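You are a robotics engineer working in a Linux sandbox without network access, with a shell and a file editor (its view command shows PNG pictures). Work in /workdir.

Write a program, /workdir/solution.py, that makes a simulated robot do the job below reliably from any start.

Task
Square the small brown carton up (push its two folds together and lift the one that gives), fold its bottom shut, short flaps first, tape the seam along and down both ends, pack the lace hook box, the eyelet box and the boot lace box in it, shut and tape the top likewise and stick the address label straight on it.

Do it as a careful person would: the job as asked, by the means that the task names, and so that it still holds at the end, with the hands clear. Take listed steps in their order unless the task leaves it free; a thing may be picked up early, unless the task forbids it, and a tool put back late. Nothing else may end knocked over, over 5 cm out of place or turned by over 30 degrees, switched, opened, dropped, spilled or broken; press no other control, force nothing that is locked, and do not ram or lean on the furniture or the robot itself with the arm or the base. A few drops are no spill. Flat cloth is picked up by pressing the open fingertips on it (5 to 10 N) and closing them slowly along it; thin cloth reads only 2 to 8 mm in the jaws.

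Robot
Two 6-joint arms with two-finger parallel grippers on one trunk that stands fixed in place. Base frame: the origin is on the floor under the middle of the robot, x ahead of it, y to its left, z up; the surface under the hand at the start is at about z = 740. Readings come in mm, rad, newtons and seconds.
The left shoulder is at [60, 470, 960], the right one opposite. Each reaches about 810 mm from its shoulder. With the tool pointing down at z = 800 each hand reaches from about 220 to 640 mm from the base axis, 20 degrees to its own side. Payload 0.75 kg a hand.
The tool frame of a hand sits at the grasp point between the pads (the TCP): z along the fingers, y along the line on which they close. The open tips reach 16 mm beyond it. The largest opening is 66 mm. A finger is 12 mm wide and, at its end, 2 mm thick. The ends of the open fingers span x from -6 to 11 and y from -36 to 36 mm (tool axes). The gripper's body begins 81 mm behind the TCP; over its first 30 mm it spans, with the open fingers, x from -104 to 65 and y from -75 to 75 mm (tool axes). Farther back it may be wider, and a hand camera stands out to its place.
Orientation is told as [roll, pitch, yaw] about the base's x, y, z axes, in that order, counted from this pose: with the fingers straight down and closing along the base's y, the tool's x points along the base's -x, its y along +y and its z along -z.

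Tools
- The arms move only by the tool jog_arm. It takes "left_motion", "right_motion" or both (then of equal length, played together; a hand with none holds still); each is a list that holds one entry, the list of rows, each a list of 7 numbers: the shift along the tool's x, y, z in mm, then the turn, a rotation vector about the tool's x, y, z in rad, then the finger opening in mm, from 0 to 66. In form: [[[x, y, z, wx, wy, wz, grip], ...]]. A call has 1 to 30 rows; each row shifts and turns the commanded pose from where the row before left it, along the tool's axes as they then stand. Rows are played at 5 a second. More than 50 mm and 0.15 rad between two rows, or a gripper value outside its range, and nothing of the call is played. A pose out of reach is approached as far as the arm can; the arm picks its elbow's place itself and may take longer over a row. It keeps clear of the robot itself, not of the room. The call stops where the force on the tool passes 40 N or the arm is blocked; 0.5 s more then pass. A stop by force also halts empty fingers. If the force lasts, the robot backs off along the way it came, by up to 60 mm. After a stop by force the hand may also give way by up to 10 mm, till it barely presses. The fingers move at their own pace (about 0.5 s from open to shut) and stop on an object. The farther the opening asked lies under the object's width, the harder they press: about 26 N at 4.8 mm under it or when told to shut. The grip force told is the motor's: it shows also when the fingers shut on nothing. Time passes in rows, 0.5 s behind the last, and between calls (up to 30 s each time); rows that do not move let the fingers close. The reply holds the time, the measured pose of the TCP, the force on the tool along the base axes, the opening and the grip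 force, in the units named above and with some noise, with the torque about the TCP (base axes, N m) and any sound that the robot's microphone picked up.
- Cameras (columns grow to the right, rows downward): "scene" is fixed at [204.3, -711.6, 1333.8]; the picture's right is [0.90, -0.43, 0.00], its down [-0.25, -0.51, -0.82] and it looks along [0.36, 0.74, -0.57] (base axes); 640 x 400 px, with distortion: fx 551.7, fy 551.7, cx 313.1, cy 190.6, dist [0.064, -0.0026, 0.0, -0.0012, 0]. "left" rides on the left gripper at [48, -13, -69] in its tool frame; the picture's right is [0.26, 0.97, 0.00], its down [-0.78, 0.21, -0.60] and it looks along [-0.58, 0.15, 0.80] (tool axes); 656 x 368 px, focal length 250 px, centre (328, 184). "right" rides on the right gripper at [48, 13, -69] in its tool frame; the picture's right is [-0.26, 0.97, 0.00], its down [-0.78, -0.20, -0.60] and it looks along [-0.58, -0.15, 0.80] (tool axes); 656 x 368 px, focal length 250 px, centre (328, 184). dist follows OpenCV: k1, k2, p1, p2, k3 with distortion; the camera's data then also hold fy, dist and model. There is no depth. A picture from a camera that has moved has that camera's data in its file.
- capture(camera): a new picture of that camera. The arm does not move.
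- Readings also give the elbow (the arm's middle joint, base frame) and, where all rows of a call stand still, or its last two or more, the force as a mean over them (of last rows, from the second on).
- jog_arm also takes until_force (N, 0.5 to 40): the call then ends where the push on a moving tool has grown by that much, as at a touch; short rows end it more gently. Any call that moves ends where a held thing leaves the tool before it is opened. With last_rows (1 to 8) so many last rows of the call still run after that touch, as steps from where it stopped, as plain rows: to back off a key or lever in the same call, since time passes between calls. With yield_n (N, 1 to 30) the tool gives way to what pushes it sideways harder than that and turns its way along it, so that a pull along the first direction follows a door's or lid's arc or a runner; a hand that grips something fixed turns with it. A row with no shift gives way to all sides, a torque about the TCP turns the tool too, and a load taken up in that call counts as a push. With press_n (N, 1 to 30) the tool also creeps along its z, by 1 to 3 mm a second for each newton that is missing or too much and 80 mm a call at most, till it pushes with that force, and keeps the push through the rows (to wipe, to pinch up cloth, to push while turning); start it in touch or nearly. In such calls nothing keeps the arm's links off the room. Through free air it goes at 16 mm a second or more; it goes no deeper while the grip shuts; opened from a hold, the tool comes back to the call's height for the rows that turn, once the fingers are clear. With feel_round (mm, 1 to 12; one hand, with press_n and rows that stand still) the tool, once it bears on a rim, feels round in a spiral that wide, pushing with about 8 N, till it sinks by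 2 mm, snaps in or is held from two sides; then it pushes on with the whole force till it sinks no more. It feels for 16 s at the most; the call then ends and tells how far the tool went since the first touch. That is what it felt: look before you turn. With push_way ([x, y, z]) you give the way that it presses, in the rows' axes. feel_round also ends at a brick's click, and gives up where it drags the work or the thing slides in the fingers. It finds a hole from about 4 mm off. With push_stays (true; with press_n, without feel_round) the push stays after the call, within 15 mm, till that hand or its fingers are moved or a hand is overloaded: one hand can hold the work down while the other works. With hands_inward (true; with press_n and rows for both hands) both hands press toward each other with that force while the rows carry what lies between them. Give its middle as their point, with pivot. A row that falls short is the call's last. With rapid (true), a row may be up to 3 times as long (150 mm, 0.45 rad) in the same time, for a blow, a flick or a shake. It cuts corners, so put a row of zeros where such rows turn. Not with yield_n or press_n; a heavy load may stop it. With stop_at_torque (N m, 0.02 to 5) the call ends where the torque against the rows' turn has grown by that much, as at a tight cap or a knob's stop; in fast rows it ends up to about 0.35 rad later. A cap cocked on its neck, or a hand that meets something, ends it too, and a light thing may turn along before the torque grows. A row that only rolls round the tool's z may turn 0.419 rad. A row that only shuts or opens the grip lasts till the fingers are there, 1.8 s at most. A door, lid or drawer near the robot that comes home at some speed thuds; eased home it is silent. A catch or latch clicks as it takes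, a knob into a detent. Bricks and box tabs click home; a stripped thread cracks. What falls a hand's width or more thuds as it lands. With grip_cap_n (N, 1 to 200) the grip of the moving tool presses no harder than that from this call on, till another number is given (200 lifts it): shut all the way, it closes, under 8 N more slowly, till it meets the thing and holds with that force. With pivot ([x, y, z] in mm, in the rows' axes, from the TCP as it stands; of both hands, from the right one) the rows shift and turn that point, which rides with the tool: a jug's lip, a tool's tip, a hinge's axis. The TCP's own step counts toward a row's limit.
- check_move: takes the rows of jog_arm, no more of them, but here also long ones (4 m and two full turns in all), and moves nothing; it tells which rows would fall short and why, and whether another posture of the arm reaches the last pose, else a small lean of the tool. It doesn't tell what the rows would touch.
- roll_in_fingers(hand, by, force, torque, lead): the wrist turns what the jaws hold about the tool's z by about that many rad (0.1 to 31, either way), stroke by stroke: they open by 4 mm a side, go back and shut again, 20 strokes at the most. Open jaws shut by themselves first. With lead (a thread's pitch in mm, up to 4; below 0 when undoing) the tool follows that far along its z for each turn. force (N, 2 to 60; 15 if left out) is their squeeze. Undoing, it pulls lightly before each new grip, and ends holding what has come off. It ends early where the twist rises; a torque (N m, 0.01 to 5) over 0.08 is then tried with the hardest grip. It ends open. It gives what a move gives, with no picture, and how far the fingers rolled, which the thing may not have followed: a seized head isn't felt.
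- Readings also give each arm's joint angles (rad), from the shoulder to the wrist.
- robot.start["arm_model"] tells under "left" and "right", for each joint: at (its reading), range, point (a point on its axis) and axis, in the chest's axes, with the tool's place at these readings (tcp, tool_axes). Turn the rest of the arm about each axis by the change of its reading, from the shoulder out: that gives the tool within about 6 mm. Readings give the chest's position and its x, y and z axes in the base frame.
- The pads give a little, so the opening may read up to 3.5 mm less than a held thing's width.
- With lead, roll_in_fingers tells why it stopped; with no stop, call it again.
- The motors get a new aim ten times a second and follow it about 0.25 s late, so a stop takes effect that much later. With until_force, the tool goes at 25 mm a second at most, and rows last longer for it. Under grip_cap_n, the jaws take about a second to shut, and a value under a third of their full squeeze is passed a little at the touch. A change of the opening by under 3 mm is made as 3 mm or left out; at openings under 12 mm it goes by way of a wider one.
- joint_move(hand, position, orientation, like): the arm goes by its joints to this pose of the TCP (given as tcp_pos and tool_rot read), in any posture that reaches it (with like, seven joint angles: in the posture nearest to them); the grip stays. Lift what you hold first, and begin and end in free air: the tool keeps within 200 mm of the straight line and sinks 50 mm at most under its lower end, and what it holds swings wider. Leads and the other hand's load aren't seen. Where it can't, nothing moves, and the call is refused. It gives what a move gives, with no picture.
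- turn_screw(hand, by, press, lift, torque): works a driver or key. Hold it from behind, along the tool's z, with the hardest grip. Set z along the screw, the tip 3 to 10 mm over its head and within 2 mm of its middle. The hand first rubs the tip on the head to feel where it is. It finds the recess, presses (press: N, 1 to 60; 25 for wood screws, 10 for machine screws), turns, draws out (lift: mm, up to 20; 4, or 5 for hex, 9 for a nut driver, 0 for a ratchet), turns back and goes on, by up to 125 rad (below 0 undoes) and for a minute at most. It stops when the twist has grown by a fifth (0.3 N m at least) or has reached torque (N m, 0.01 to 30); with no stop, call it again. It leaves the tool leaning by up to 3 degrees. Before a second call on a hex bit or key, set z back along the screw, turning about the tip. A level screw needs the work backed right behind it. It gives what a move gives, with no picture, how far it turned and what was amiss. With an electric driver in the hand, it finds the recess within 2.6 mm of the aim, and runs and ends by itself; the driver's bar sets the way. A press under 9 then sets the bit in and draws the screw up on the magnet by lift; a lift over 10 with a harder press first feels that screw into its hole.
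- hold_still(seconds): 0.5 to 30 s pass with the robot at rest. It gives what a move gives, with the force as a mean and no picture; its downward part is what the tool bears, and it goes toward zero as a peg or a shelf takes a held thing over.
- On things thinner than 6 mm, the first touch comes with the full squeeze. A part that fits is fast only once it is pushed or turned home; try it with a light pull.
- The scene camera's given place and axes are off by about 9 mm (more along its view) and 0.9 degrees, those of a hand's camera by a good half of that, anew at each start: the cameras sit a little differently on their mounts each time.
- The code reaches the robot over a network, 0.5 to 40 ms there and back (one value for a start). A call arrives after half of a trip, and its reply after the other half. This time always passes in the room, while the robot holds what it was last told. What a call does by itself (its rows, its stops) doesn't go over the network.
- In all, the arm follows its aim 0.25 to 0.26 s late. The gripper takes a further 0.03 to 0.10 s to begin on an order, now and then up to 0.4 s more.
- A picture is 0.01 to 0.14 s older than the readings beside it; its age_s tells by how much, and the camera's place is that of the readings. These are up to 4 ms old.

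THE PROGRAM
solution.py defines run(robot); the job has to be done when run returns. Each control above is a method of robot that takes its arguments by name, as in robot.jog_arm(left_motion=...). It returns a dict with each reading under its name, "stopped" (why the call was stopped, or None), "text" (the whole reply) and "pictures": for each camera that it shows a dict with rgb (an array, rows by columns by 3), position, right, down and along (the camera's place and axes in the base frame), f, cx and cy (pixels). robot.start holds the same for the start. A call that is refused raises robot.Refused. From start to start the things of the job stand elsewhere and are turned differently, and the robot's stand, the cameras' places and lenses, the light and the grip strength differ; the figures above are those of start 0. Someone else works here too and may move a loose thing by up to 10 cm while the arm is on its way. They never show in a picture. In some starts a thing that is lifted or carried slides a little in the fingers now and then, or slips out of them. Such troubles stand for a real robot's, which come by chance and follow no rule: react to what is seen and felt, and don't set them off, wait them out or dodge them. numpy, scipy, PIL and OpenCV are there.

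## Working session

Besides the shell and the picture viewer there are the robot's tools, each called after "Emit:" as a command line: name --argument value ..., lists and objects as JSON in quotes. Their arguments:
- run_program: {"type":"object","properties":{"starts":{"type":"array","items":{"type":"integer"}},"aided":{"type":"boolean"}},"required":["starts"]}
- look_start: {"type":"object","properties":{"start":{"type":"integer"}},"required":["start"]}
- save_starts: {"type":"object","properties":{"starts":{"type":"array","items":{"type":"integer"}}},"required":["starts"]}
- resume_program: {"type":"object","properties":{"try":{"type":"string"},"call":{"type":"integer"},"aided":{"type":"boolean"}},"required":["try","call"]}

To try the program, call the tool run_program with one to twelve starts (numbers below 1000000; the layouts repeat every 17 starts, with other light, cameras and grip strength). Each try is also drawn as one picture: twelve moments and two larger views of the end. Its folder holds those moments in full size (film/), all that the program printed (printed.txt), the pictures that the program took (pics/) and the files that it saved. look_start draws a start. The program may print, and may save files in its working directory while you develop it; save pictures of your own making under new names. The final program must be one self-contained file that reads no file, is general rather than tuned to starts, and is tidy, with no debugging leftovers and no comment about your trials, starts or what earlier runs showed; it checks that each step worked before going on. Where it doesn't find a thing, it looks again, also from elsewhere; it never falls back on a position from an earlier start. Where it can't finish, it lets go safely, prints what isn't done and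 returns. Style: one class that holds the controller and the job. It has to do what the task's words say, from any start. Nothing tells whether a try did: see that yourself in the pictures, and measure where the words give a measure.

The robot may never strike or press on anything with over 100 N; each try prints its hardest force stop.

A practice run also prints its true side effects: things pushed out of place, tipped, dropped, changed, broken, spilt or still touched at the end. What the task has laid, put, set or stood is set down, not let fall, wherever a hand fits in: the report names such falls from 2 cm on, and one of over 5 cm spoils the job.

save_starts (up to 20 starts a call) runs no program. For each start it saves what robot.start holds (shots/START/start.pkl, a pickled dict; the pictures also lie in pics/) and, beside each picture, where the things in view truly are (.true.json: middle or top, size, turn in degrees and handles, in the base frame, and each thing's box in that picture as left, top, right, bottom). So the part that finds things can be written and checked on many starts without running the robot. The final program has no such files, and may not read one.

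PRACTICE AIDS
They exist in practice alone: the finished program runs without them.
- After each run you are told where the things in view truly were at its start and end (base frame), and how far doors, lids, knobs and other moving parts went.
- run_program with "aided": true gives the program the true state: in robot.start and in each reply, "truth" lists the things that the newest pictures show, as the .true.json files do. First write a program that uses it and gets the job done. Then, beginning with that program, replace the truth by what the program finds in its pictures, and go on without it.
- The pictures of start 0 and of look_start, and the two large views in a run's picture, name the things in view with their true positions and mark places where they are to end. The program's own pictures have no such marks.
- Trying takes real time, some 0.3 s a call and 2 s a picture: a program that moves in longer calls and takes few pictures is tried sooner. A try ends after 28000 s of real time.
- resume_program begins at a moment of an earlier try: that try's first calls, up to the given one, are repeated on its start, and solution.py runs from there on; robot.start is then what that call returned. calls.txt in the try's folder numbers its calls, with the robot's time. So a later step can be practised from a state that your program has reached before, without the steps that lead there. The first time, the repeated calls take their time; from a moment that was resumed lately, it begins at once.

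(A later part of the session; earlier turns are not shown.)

```bash
cd /workdir && ls src dev && wc -l src/* dev/*.py
```

```text
dev:
an1.py
an2.py
an3.py
an4.py
an5.py
an6.py
an7.py
b.sh
base0.py
base1.py
bx.py
cal.py
cal2.py
ctl.py
e1.py
e10.py
e11.py
e12.py
e13.py
e14.py
e15.py
e16.py
e17.py
e18.py
e19.py
e2.py
e20.py
e21.py
e22.py
e23.py
e24.py
e25.py
e26.py
e27.py
e28.py
e29.py
e3.py
e30.py
e31.py
e32.py
e4.py
e5.py
e6.py
e7.py
e8.py
e9.py
ed.py
end.sh
errs.py
fl.py
gun.py
harness.py
j1.py
kin.py
kin_inc.py
known.py
last.sh
lay.py
lb.py
ls.sh
mk.sh
mock.py
off.py
og.py
pk.py
reach1.py
reach2.py
reach3.py
sheet.py
sq.py
st.py
t1.py
t2.py
t3.py
t4.py
t5.py

src:
10_head.py
20_motion.py
30_vision.py
40_survey.py
   270 src/10_head.py
   273 src/20_motion.py
   210 src/30_vision.py
    99 src/40_survey.py
    14 dev/an1.py
    13 dev/an2.py
    18 dev/an3.py
    20 dev/an4.py
    11 dev/an5.py
    10 dev/an6.py
    24 dev/an7.py
    30 dev/base0.py
    31 dev/base1.py
     8 dev/bx.py
    68 dev/cal.py
    38 dev/cal2.py
   135 dev/ctl.py
    19 dev/e1.py
    11 dev/e10.py
    11 dev/e11.py
    12 dev/e12.py
    14 dev/e13.py
     6 dev/e14.py
    16 dev/e15.py
    12 dev/e16.py
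    14 dev/e17.py
    14 dev/e18.py
    13 dev/e19.py
    22 dev/e2.py
     7 dev/e20.py
    12 dev/e21.py
     9 dev/e22.py
     3 dev/e23.py
    15 dev/e24.py
    15 dev/e25.py
     3 dev/e26.py
    12 dev/e27.py
     3 dev/e28.py
    20 dev/e29.py
     9 dev/e3.py
     9 dev/e30.py
     7 dev/e31.py
    10 dev/e32.py
     8 dev/e4.py
     8 dev/e5.py
    12 dev/e6.py
    22 dev/e7.py
    13 dev/e8.py
    16 dev/e9.py
     4 dev/ed.py
    13 dev/errs.py
    17 dev/fl.py
    39 dev/gun.py
    72 dev/harness.py
     6 dev/j1.py
    45 dev/kin.py
    36 dev/kin_inc.py
     3 dev/known.py
    12 dev/lay.py
     5 dev/lb.py
    14 dev/mock.py
    32 dev/off.py
     9 dev/og.py
    24 dev/pk.py
    29 dev/reach1.py
    27 dev/reach2.py
    31 dev/reach3.py
    17 dev/sheet.py
     6 dev/sq.py
    41 dev/st.py
     5 dev/t1.py
    12 dev/t2.py
    10 dev/t3.py
    13 dev/t4.py
    16 dev/t5.py
  2187 total
```

```bash
cd /workdir && cat src/10_head.py
```

```text
"""Square up, shut, tape, fill and label the small brown carton.

Lengths are in mm and forces in N. Joint angles are in rad, all other angles in degrees. A pose is a tuple
(position, axes) or (position, axes, force that the tool is to exert), in the base frame.
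"""
from itertools import product
from types import SimpleNamespace as Record

import cv2
import numpy as np
from scipy.ndimage import map_coordinates
from scipy.optimize import least_squares
from scipy.spatial.transform import Rotation

X, Y, Z = np.eye(3)
TABLE = 740.0

# The arms: shoulder, upper arm, forearm and hand, with six joints each.
SIDE = {'left': -1, 'right': 1}
UPPER_ARM, ELBOW_OFFSET, FOREARM, HAND = np.hypot(300, 60), np.arctan2(60, 300), 300.0, 200.0
JOINT_LOW = np.array([-3.054, -1.815, 0.035, -3.054, -1.8326, -3.054])
JOINT_HIGH = np.array([3.054, 1.2217, 3.1067, 3.054, 2.199, 3.054])
JOINT_STEP = np.array([0.08, 0.08, 0.08, 0.13, 0.13, 0.14])
STIFFNESS = np.array([280, 240, 350, 55, 120, 14.0])  # N m per rad
FRICTION = np.array([3.3, 9, 8, 4.4, 5, 3.4]) / 1000  # rad by which a moving joint trails
SAG = np.array([0, 2.8, 1.4, 8, 2.5, 0]) / 1000  # rad per N m of the arm's own weight
DOWN = np.diag([-1.0, 1, -1])
FINGERTIP = np.array([3, 0, 17.0])

# Spheres (x, y, z, radius) in tool axes that cover a finger and the rest of the hand.
FINGER_SPHERES = np.array([[3, 2, 12, 6], [2, 4, 0, 9], [1, 6, -15, 13], [0, 6, -32, 19], [0, 6, -52, 25]], float)
HAND_SPHERES = np.array([[0, y, -85, 21] for y in (-58, -30, 0, 30, 58)] + [
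    [54, 12, -82, 16], [54, -12, -82, 16], [32, 0, -98, 19], [-55, 0, -118, 25], [-92, 8, -119, 29],
    [-92, -8, -119, 29], [-10, 0, -120, 35], [-10, 0, -157, 35]], float)

# Places (middle, half size) that the arms keep out of: table, own base and mast, leaflet and wall.
ROOM = [((400, 0, TABLE - 200), (900, 1500, 200)), ((-35, 0, 650), (200, 900, 198)), ((-200, 0, 1200), (220, 200, 600)),
        ((820, -190, 900), (200, 230, 200)), ((920, 0, 1000), (200, 1500, 600))]

# Colours as (log red/green, log blue/green), counted from those of the green mat.
COLOURS = {'mat': [(0, 0)], 'card': [(0.42, -0.175)], 'white': [(0.21, 0.16)], 'red': [(1.15, 0.03)],
           'amber': [(0.54, -0.45), (0.66, -0.75)], 'yellow': [(0.44, -1.15), (0.42, -0.75)], 'green': [(-0.32, -0.36)],
           'blue': [(-0.12, 0.58)], 'cloth': [(0.85, -0.3)]}

# The carton's half length, half width and half height between its creases, its flaps and its card.
LONG, SHORT, HIGH, FLAP, CARD = 100.0, 70.0, 50.5, 70.0, 3.5
GOODS = {'lace hook box': ('blue', (80, 50, 35)), 'eyelet box': ('yellow', (70, 50, 32)),
         'boot lace box': ('green', (115, 44, 30))}
BOARD, LABEL, FEEDER = (140, 250, 9), (114, 76, 0.4), (118, 120, 75)

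# The tape gun in its own axes: x from handle to nose, z along the axle of the roll.
GUN_ROLL, GUN_ROLLER, GUN_GRIP = np.array([33.5, 7, 0]), np.array([141.5, -50.5, 0]), np.array([-71, -17.5, -3])


# ---------------------------------------------------------------------------------------------------- geometry

def unit(v):
    return np.asarray(v, float) / np.linalg.norm(v)


def level(azimuth):
    """The level direction at this angle from x."""
    return np.array([np.cos(np.radians(azimuth)), np.sin(np.radians(azimuth)), 0])


def bearing(v):
    return np.degrees(np.arctan2(v[1], v[0]))


def wrap(angle, period=360):
    return (angle + period / 2) % period - period / 2


def blend(a, b, angle):
    """The direction a, turned by the angle toward b."""
    return a * np.cos(np.radians(angle)) + b * np.sin(np.radians(angle))


def spin(axis, rad):
    """Rotations about base axis 0, 1 or 2, for one angle or an array of them."""
    i, j = (axis + 1) % 3, (axis + 2) % 3
    m = np.zeros(np.shape(rad) + (3, 3))
    m[..., axis, axis] = 1
    m[..., i, i] = m[..., j, j] = np.cos(rad)
    m[..., j, i], m[..., i, j] = np.sin(rad), -np.sin(rad)
    return m


def turn(vector):
    """The rotation with this rotation vector."""
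    return Rotation.from_rotvec(np.radians(vector)).as_matrix()


def yawed(angle):
    return spin(2, np.radians(angle))


def rotvec(axes):
    return Rotation.from_matrix(axes).as_rotvec()


def frame(z, x):
    """Tool axes with this z, and with x as near to the given direction as can be."""
    y = unit(np.cross(z, x))
    return np.c_[np.cross(y, unit(z)), y, unit(z)]


def pointing(azimuth, dip, roll=0):
    """Tool axes that point this way and this far under level; at roll 0 the hand's camera is underneath."""
    return yawed(azimuth) @ spin(1, np.radians(dip - 90)) @ DOWN @ yawed(roll)


def tip_at(point, axes, tip=FINGERTIP):
    """The pose that puts a point of the tool at a point of the room."""
    return point - axes @ tip, axes


def shifted(pose, by):
    return (pose[0] + by, *pose[1:])


def between(a, b, step=25, twist=7):
    """Poses on the straight way from a to b, without a."""
    w = rotvec(b[1] @ a[1].T)
    n = int(max(np.linalg.norm(b[0] - a[0]) / step, np.degrees(np.linalg.norm(w)) / twist)) + 1
    return divide(a, b, n)


def divide(a, b, n):
    t = np.arange(1, n + 1)[:, None] / n
    return list(zip(a[0] + (b[0] - a[0]) * t, Rotation.from_rotvec(rotvec(b[1] @ a[1].T) * t).as_matrix() @ a[1]))


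# -------------------------------------------------------------------------------------------------- kinematics

def other(hand):
    return 'left' if hand == 'right' else 'right'


def shoulder(hand):
    return np.array([60, -470.0 * SIDE[hand], 960])


def chain(hand, q):
    """Where the links are at joint angles q (one set or many)."""
    s, q = SIDE[hand], np.asarray(q).T
    waist = spin(2, s * q[0])
    fore = waist @ spin(1, q[1] + q[2])
    rolled = fore @ spin(2, s * q[3])
    axes = rolled @ spin(1, q[4]) @ spin(2, s * q[5])
    elbow = shoulder(hand) + UPPER_ARM * (waist @ spin(1, q[1] + ELBOW_OFFSET))[..., 2]
    wrist = elbow + FOREARM * fore[..., 2]
    hinges = [s * waist[..., 2], waist[..., 1], waist[..., 1], s * fore[..., 2], rolled[..., 1], s * axes[..., 2]]
    return Record(tcp=wrist + HAND * axes[..., 2], axes=axes, elbow=elbow, wrist=wrist, hinges=np.array(hinges))


def forward(hand, q):
    links = chain(hand, q)
    return links.tcp, links.axes


def jacobian(hand, q, point=None):
    """How each joint shifts a point that rides on the tool, and turns the tool."""
    links = chain(hand, q)
    pivots = np.array([shoulder(hand)] * 2 + [links.elbow] + [links.wrist] * 3)
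    return np.c_[np.cross(links.hinges, (links.tcp if point is None else point) - pivots), links.hinges].T


def inverse(hand, poses, bend):
    """Joint angles along the poses, with the wrist bent to this side (1 or -1); NaN where they are too far."""
    s, axes = SIDE[hand], np.array([pose[1] for pose in poses])
    d = np.array([pose[0] for pose in poses]) - HAND * axes[..., 2] - shoulder(hand)
    cosine = ((d ** 2).sum(1) - UPPER_ARM ** 2 - FOREARM ** 2) / (2 * UPPER_ARM * FOREARM)
    elbow = np.arccos(np.where(np.abs(cosine) <= 1, cosine, np.nan))
    waist = np.arctan2(d[:, 1], d[:, 0])
    upper = (np.arctan2(np.hypot(d[:, 0], d[:, 1]), d[:, 2])
             - np.arctan2(FOREARM * np.sin(elbow), UPPER_ARM + FOREARM * np.cos(elbow)))
    m = (spin(2, waist) @ spin(1, upper + elbow)).transpose(0, 2, 1) @ axes
    first = np.unwrap(np.arctan2(bend * m[:, 1, 2], bend * m[:, 0, 2]))
    last = np.unwrap(np.arctan2(bend * m[:, 2, 1], -bend * m[:, 2, 0]))
    return np.c_[s * waist, upper - ELBOW_OFFSET, elbow + ELBOW_OFFSET, s * first,
                 bend * np.arccos(np.clip(m[:, 2, 2], -1, 1)), s * last]


def joint_line(a, b):
    """Small joint steps from a to b; the other joints wait while the wrist passes through straight."""
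    corners = [a, b]
    if a[4] * b[4] < 0:
        t = np.clip(np.sort((np.array([0.3, -0.3]) - a[4]) / (b[4] - a[4])), 0, 1)
        middle = np.tile(a + (b - a) * t[0] / (t[0] + 1 - t[1] + 1e-9), (2, 1))
        middle[:, 4] = a[4] + (b[4] - a[4]) * t
        corners = [a, *middle, b]
    along = np.r_[0, np.cumsum(np.abs(np.diff(corners, axis=0) / JOINT_STEP).max(1))]
    at = np.linspace(0, along[-1], int(along[-1]) + 2)[1:]
    return np.array([np.interp(at, along, joint) for joint in np.transpose(corners)]).T


def give(hand, q, sense, loads):
    """How far beyond q to aim the soft joints, for friction in this sense, weight, and loads (point, force)."""
    links = chain(hand, q)

    def torque(point, force):
        return jacobian(hand, q, point)[:3].T @ force / 1000

    weight = torque(links.wrist + links.axes @ [-15, 0, 90], 9 * Z)
    weight[:3] += torque((links.elbow + links.wrist) / 2, 9 * Z)[:3]
    weight[:2] += torque((links.elbow + shoulder(hand)) / 2, 8 * Z)[:2]
    friction = FRICTION + [0, 0.0013 * abs(weight[1]), 0, 0, 0, 0]
    load = sum(torque(links.tcp + links.axes @ point, force) for point, force in loads)
    return sense * friction + weight * SAG + load / STIFFNESS


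# ------------------------------------------------------------------------- shapes: lists of convex sets of points

CORNERS = np.array(list(product((0, 1), repeat=3)), float)


def brick(low, high):
    return low + CORNERS * np.subtract(high, low)


def block(size, shift=0):
    """A box that stands on the origin, or this far along x from it."""
    return brick((shift - size[0] / 2, -size[1] / 2, 0), (shift + size[0] / 2, size[1] / 2, size[2]))


def drum(middle, radius, low, high):
    return np.array([middle + radius * level(a) + Z * z for a in range(0, 360, 15) for z in (low, high)])


def placed(parts, origin, axes):
    return [origin + part @ axes.T for part in parts]


def tube(skew, upper, lower):
    """The carton about its middle, long sides along x; flaps are listed from the -y side, anticlockwise."""
    corners = [X * LONG * a + level(skew) * SHORT * b for a, b in ((-1, -1), (1, -1), (1, 1), (-1, 1), (-1, -1))]
    parts = []
    for i, (a, b) in enumerate(zip(corners, corners[1:])):
        along, high = unit(b - a), HIGH - CARD * (i % 2)
        out = np.cross(along, Z)
        parts.append(a - Z * high + CORNERS @ [b - a, out * CARD, Z * 2 * high])
        for up, angle in ((Z, upper[i]), (-Z, lower[i])):
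            edges = [b - a - 3 * along, blend(up, -out, angle) * FLAP, blend(out, up, angle) * CARD]
            parts.append(a + 1.5 * along + up * high + CORNERS @ edges)
    return parts


def lying_carton(at):
    """at: x, y and yaw of the wall on the table, and the angle to which the carton is open."""
    middle = np.r_[at[:2], TABLE + CARD] + blend(level(at[2]), Z, at[3]) * SHORT
    return placed(tube(at[3], [0] * 4, [0] * 4), middle, yawed(at[2]) @ np.c_[X, Z, -Y])


def upturned_carton(at):
    """at: x, y, yaw, the angle of the corners, and the angles of the four flaps on top; it stands on the others."""
    return placed(tube(at[3], at[4:8], [0] * 4), np.r_[at[:2], TABLE + FLAP + HIGH], yawed(at[2]))


def upright_carton(at):
    return placed(tube(at[3], at[4:8], [90] * 4), np.r_[at[:2], TABLE + CARD + HIGH - 1], yawed(at[2]))


def resting(parts):
    """The shape of a rigid thing that stands level; at: x, y, yaw, z."""
    return lambda at: placed(parts, np.r_[at[:2], at[3]], yawed(at[2]))


GUN_BODY = [brick((-153.5, -27.5, -16), (-26, -10, 14)), drum(GUN_ROLL, 52.5, -24, 24),
            brick((-40, -63, -29), (153, 0, 27))]
```

```bash
cd /workdir && cat src/20_motion.py
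```

```text
class CartonPacker:
    """The controller of both arms, the cameras, and the job."""

    def __init__(self, robot):
        self.robot, self.reply, self.heard = robot, robot.start, ''
        self.random = np.random.default_rng(0)
        self.things, self.mat_colour = {}, {}
        self.nominal = {}
        self.mount = {camera: np.zeros(6) for camera in ('scene', *SIDE)}
        self.arm = {hand: Record(offset=np.zeros(6), grip=66.0, tip=FINGERTIP, loads=[], spheres=np.zeros((0, 4)))
                    for hand in SIDE}
        for hand in SIDE:
            self.resync(hand)

    # ------------------------------------------------------------------------------------------------ readings

    def call(self, control, **arguments):
        self.reply = getattr(self.robot, control)(**arguments)
        self.heard += ' '.join(line for line in self.reply['text'].split('\n') if 'heard' in line)
        return self.reply

    def read_pose(self, hand):
        axes = Rotation.from_euler('xyz', self.reply[hand + '_tool_rot']).as_matrix() @ DOWN
        return np.array(self.reply[hand + '_tcp_pos']), axes

    def read_joints(self, hand, pose=None):
        """The joint readings, sharpened by the tool's pose, which is told more finely."""
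        q = np.delete(self.reply[hand + '_joint angles'], 2)
        (p, axes), (read_p, read_axes) = forward(hand, q), pose or self.read_pose(hand)
        weight = 1 / np.repeat([0.15, 0.0005], 3)
        error = np.r_[read_p - p, rotvec(read_axes @ axes.T)] * weight
        system = np.vstack([jacobian(hand, q) * weight[:, None], np.eye(6) / 0.002])
        return q + np.linalg.lstsq(system, np.r_[error, np.zeros(6)], rcond=None)[0]

    def joints(self, hand):
        return self.read_joints(hand) + self.arm[hand].offset

    def pose(self, hand):
        """Where the tool truly is."""
        return forward(hand, self.joints(hand))

    def aim(self, hand):
        """Where the tool is meant to be."""
        return forward(hand, self.arm[hand].goal)

    def miss(self, hand):
        """The way from where the fingertips are meant to be to where they are."""
        (p, axes), (aim, aim_axes) = self.pose(hand), self.aim(hand)
        return p - aim + (axes - aim_axes) @ self.arm[hand].tip

    def width(self, hand):
        return self.reply[hand + '_width']

    # -------------------------------------------------------------------------------------------------- motion

    def resync(self, hand):
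        """Go on from where the arm is, as the robot does after a stop."""
        arm = self.arm[hand]
        arm.command, arm.goal, arm.adrift = self.read_pose(hand), self.joints(hand), True
        arm.sense, arm.bias, arm.push = np.zeros(6), np.zeros(6), np.zeros(3)

    def order(self, hand, q):
        """Take q as the arm's goal, and give the joint angles to command for it."""
        arm = self.arm[hand]
        arm.sense, arm.goal = np.clip(arm.sense + (q - arm.goal) / 0.004, -1, 1), q
        return q - arm.offset + arm.bias + give(hand, q, arm.sense, [(arm.tip, arm.push)] + arm.loads)

    def anchor(self, hand, q):
        """Go to q by an absolute move, after which the commanded pose is known exactly."""
        arm = self.arm[hand]
        arm.bias = np.zeros(6)
        command = self.order(hand, q)
        arm.command, arm.adrift = forward(hand, command), False
        try:
            self.call('joint_move', hand=hand, position=arm.command[0].tolist(), like=np.insert(command, 2, 0).tolist(),
                      orientation=Rotation.from_matrix(arm.command[1] @ DOWN).as_euler('xyz').tolist())
        except self.robot.Refused:
            self.resync(hand)

    def follow(self, paths, pushes=None):
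        """Play equally long joint paths, with the force that each tool is to exert at each step."""
        rows = {hand: [] for hand in paths}
        for i in range(len(next(iter(paths.values())))):
            ends = {}
            for hand, path in paths.items():
                if pushes:
                    self.arm[hand].push = pushes[hand][i]
                ends[hand] = forward(hand, self.order(hand, path[i]))
            count = max(len(between(self.arm[hand].command, end, 48, 8.3)) for hand, end in ends.items())
            for hand, end in ends.items():
                arm = self.arm[hand]
                for p, axes in divide(arm.command, end, count):
                    back = arm.command[1].T
                    rows[hand].append(np.r_[back @ (p - arm.command[0]), rotvec(back @ axes), arm.grip].tolist())
                    arm.command = p, axes
        for first in range(0, len(rows[hand]), 30):
            reply = self.call('jog_arm', **{hand + '_motion': [rows[hand][first:first + 30]] for hand in rows})
            if reply['stopped'] or 'out of reach' in reply['text']:
                for hand in SIDE if 'measured one' in reply['text'] else rows:
                    self.resync(hand)
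                raise RuntimeError(f"the move was stopped ({reply['stopped'] or 'out of reach'})")

    def play(self, **poses):
        """Pass through equally long lists of poses."""
        paths = {}
        for hand, way in poses.items():
            now = self.arm[hand].goal
            paths[hand] = path = inverse(hand, way, np.sign(now[4]))
            if not ((path > JOINT_LOW) & (path < JOINT_HIGH) & (np.abs(np.diff([now, *path], axis=0)) < 0.9)).all():
                raise RuntimeError(f'the {hand} arm cannot reach its place')
        self.follow(paths, {hand: [pose[2] if len(pose) > 2 else np.zeros(3) for pose in way]
                            for hand, way in poses.items()})

    def move(self, step=25, rows=1, **targets):
        """Go straight to the poses, by at most this step a row, and change the push evenly on the way."""
        count = max(rows, *(len(between(self.aim(hand), pose, step)) for hand, pose in targets.items()))
        ways = {}
        for hand, pose in targets.items():
            pushes = np.linspace(self.arm[hand].push, pose[2] if len(pose) > 2 else np.zeros(3), count + 1)[1:]
            ways[hand] = [(*at, push) for at, push in zip(divide(self.aim(hand), pose, count), pushes)]
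        self.play(**ways)

    def nudge(self, hand, by, step=25):
        self.move(step, **{hand: shifted(self.aim(hand), by)})

    def settle(self, *hands):
        """In free air: trim the command till the joints are at their goal."""
        for _ in range(3):
            errors = {hand: self.arm[hand].goal - self.joints(hand) for hand in hands}
            off = [hand for hand in hands if np.linalg.norm(self.miss(hand)) > 1.5 or np.abs(errors[hand]).max() > 0.012]
            if not off:
                return
            for hand in off:
                arm, error = self.arm[hand], errors[hand]
                large = np.abs(error) > 0.0015
                arm.bias = np.clip(arm.bias + 0.8 * error * large, -0.05, 0.05)
                arm.sense = np.where(large, arm.sense + 0.7 * (np.sign(error) - arm.sense), arm.sense)
            self.follow({hand: [self.arm[hand].goal] for hand in off})

    def fingers(self, hand, opening):
        """Open or shut the fingers, and give the width at which they end."""
        self.arm[hand].grip = float(opening)
        self.follow({hand: [self.arm[hand].goal] * 4})
        return self.width(hand)

    def wait(self, seconds):
        self.call('hold_still', seconds=seconds)

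    # ------------------------------------------------------------------------------------------------ planning

    def spheres(self, hand, path, opening):
        """Middles and radii of spheres that cover the arm (the first ten), its hand and its load along a path."""
        links = chain(hand, path)
        finger = FINGER_SPHERES + [0, opening / 2, 0, 0]
        local = np.vstack([finger, finger * [1, -1, 1, 1], HAND_SPHERES, self.arm[hand].spheres])
        upper = [shoulder(hand) + (links.elbow - shoulder(hand)) * t for t in (0, 0.33, 0.66, 1)]
        fore = [links.elbow + (links.wrist - links.elbow) * t for t in (0.2, 0.4, 0.55, 0.7, 0.85, 1)]
        carried = links.tcp[:, None] + local[:, :3] @ links.axes.transpose(0, 2, 1)
        return np.concatenate([np.stack(upper + fore, 1), carried], 1), np.r_[75, [42] * 3, [35] * 6, local[:, 3]]

    def obstacles(self, ignore=()):
        """Upright boxes (middles, half sizes, axes) round the room's fixtures and the parts of all known things."""
        boxes = [(middle, half, np.eye(3)) for middle, half in ROOM['table' in ignore:]]
        for name, thing in self.things.items():
            if name not in ignore:
                axes = yawed(thing.at[2])
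                for part in (thing.bulk or thing.shape)(thing.at):
                    low, high = (part @ axes).min(0), (part @ axes).max(0)
                    boxes.append((axes @ (low + high) / 2, (high - low) / 2, axes))
        arms = {hand: self.spheres(hand, arm.goal[None], arm.grip) for hand, arm in self.arm.items()
                if hand not in ignore}
        return Record(boxes=[np.array(column) for column in zip(*boxes)], arms=arms)

    def room(self, hand, path, obstacles, opening=None):
        """The clearance at each step of a joint path; nearness to a joint's limit counts as want of room."""
        points, radii = self.spheres(hand, path, self.arm[hand].grip if opening is None else opening)
        middles, halves, axes = obstacles.boxes
        local = points[:, None, 2:] @ axes - (middles[:, None] @ axes)
        beyond = np.abs(local) - halves[:, None]
        gaps = np.linalg.norm(np.maximum(beyond, 0), axis=3) + np.minimum(beyond.max(3), 0) - radii[2:]
        rooms = [gaps.min((1, 2))]

        def apart(a, a_radii, b, b_radii):
            return (np.linalg.norm(a[:, :, None] - b[:, None], axis=3) - a_radii[:, None] - b_radii).min((1, 2))

        rooms += [apart(points, radii, *arm) for name, arm in obstacles.arms.items() if name != hand]
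        rooms.append(apart(points[:, 10:], radii[10:], points[:, :7], radii[:7]))
        rooms.append(300 * np.minimum(path - JOINT_LOW, JOINT_HIGH - path).min(1) - 8)
        stretch = np.linalg.norm(points[:, 9] - shoulder(hand), axis=1)
        rooms += [stretch - 185, 2 * (600 - stretch)]
        return np.nan_to_num(np.min(rooms, 0), nan=-1000)

    def choose(self, hand, options, ignore=(), opening=None, enough=12):
        """Of (choice, poses) in order of liking, the first that has room all along, else the roomiest.

        Gives the choice, the joint angles for its first pose, and its least room.
        """
        obstacles, best = self.obstacles(ignore), Record(room=-np.inf)
        for choice, poses in options:
            way = poses[:1] + [pose for a, b in zip(poses, poses[1:]) for pose in between(a, b)]
            paths = [inverse(hand, way, bend) for bend in (1, -1)]
            for path in sorted(paths, key=lambda path: np.abs(path[:, [3, 5]]).max(0).sum()):
                if np.isfinite(path).all() and (path > JOINT_LOW).all() and (path < JOINT_HIGH).all():
                    room = min(self.room(hand, path, obstacles, opening).min(), 200 * np.abs(path[:, 4]).min() - 25)
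                    if room > best.room + 2:
                        best = Record(choice=choice, start=path[0], end=path[-1], room=room)
                    if best.room >= enough:
                        return best
        return best

    def prepare(self, hand, options, ignore=(), opening=None, enough=12):
        """Choose among the options and go to the first pose of the chosen one."""
        best = self.choose(hand, options, ignore, opening, enough)
        if best.room < -3:
            raise RuntimeError(f'there is no room for the {hand} hand')
        self.travel(hand, best.start, opening)
        return best.choice

    def route(self, hand, goal, opening, margin=18):
        """A joint path to the goal that keeps clear of everything: straight, or by way of random detours."""
        start, obstacles = self.arm[hand].goal, self.obstacles()
        ends = self.room(hand, np.array([start, goal]), obstacles, opening)
        found = []
        for attempt in range(900):
            if found and (attempt == 1 or attempt > 60):
                break
            vias = self.detour(hand, start, goal, attempt)
            path = np.vstack([joint_line(a, b) for a, b in zip([start] + vias, vias + [goal])])
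            if found and len(path) >= len(found[-1]):
                continue
            twisting = np.abs(np.diff(path[:, 3])) * (np.abs(path[1:, 4]) < 0.2)
            steps = np.arange(len(path))
            need = np.minimum(margin - attempt / 70, np.minimum(ends[0] + steps, ends[1] + steps[::-1]) - 1)
            if twisting.sum() < 0.25 and (self.room(hand, path, obstacles, opening) >= need).all():
                found.append(path)
        if not found:
            raise RuntimeError(f'there is no free way for the {hand} arm')
        return found[-1]

    def detour(self, hand, start, goal, attempt):
        """Via points for a route: none at first, then above its ends and off its middle, ever farther."""
        if attempt == 0:
            return []
        scale, vias = min(1.0, 0.3 + attempt / 200), []
        for q in (start, goal):
            lift = (Z + self.random.normal(0, 0.4, 3)) * self.random.uniform(0, 220) * scale
            vias.append(inverse(hand, [shifted(forward(hand, q), lift)], np.sign(q[4]))[0])
        middle = (vias[0] + vias[1]) / 2 + scale * self.random.normal([0, -0.3, 0, 0, 0, 0], [0.3, 0.4, 0.4, 1, 1, 1])
        return [via for via in (vias[0], middle, vias[1]) if self.random.random() < 0.6 and np.isfinite(via).all()]

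    def travel(self, hand, goal, opening=None):
        """Go to these joint angles round all that is in the way, and set the fingers meanwhile."""
        arm = self.arm[hand]
        path = self.route(hand, goal, max(arm.grip, opening or 0))
        if arm.adrift and self.room(hand, arm.goal[None], self.obstacles())[0] > 15:
            self.anchor(hand, path[0])
        arm.grip = arm.grip if opening is None else float(opening)
        arm.bias, arm.push = np.zeros(6), np.zeros(3)
        self.follow({hand: [*path, goal]})
        if np.abs(self.joints(hand) - goal).max() > 0.25:
            self.resync(hand)
            self.anchor(hand, goal)

    def park(self, hand):
        """Take a hand out of the way, high up on its own side and out of the scene camera's line of sight."""
        spots = np.array([[waist, lean, elbow, 0, 1.2, 0] for waist in (0, -0.4, -0.8)
                          for lean, elbow in ((-0.45, 1.9), (-1.0, 2.4))])
        sight = np.linspace(self.nominal['scene'][0], (400, -150, 820), 20)
        off_sight = np.linalg.norm(self.spheres(hand, spots, 66)[0][:, 3:, None] - sight, axis=3).min((1, 2))
        merit = np.minimum(off_sight, 170) + 10 * np.minimum(self.room(hand, spots, self.obstacles()), 30)
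        self.travel(hand, spots[merit.argmax()])
```

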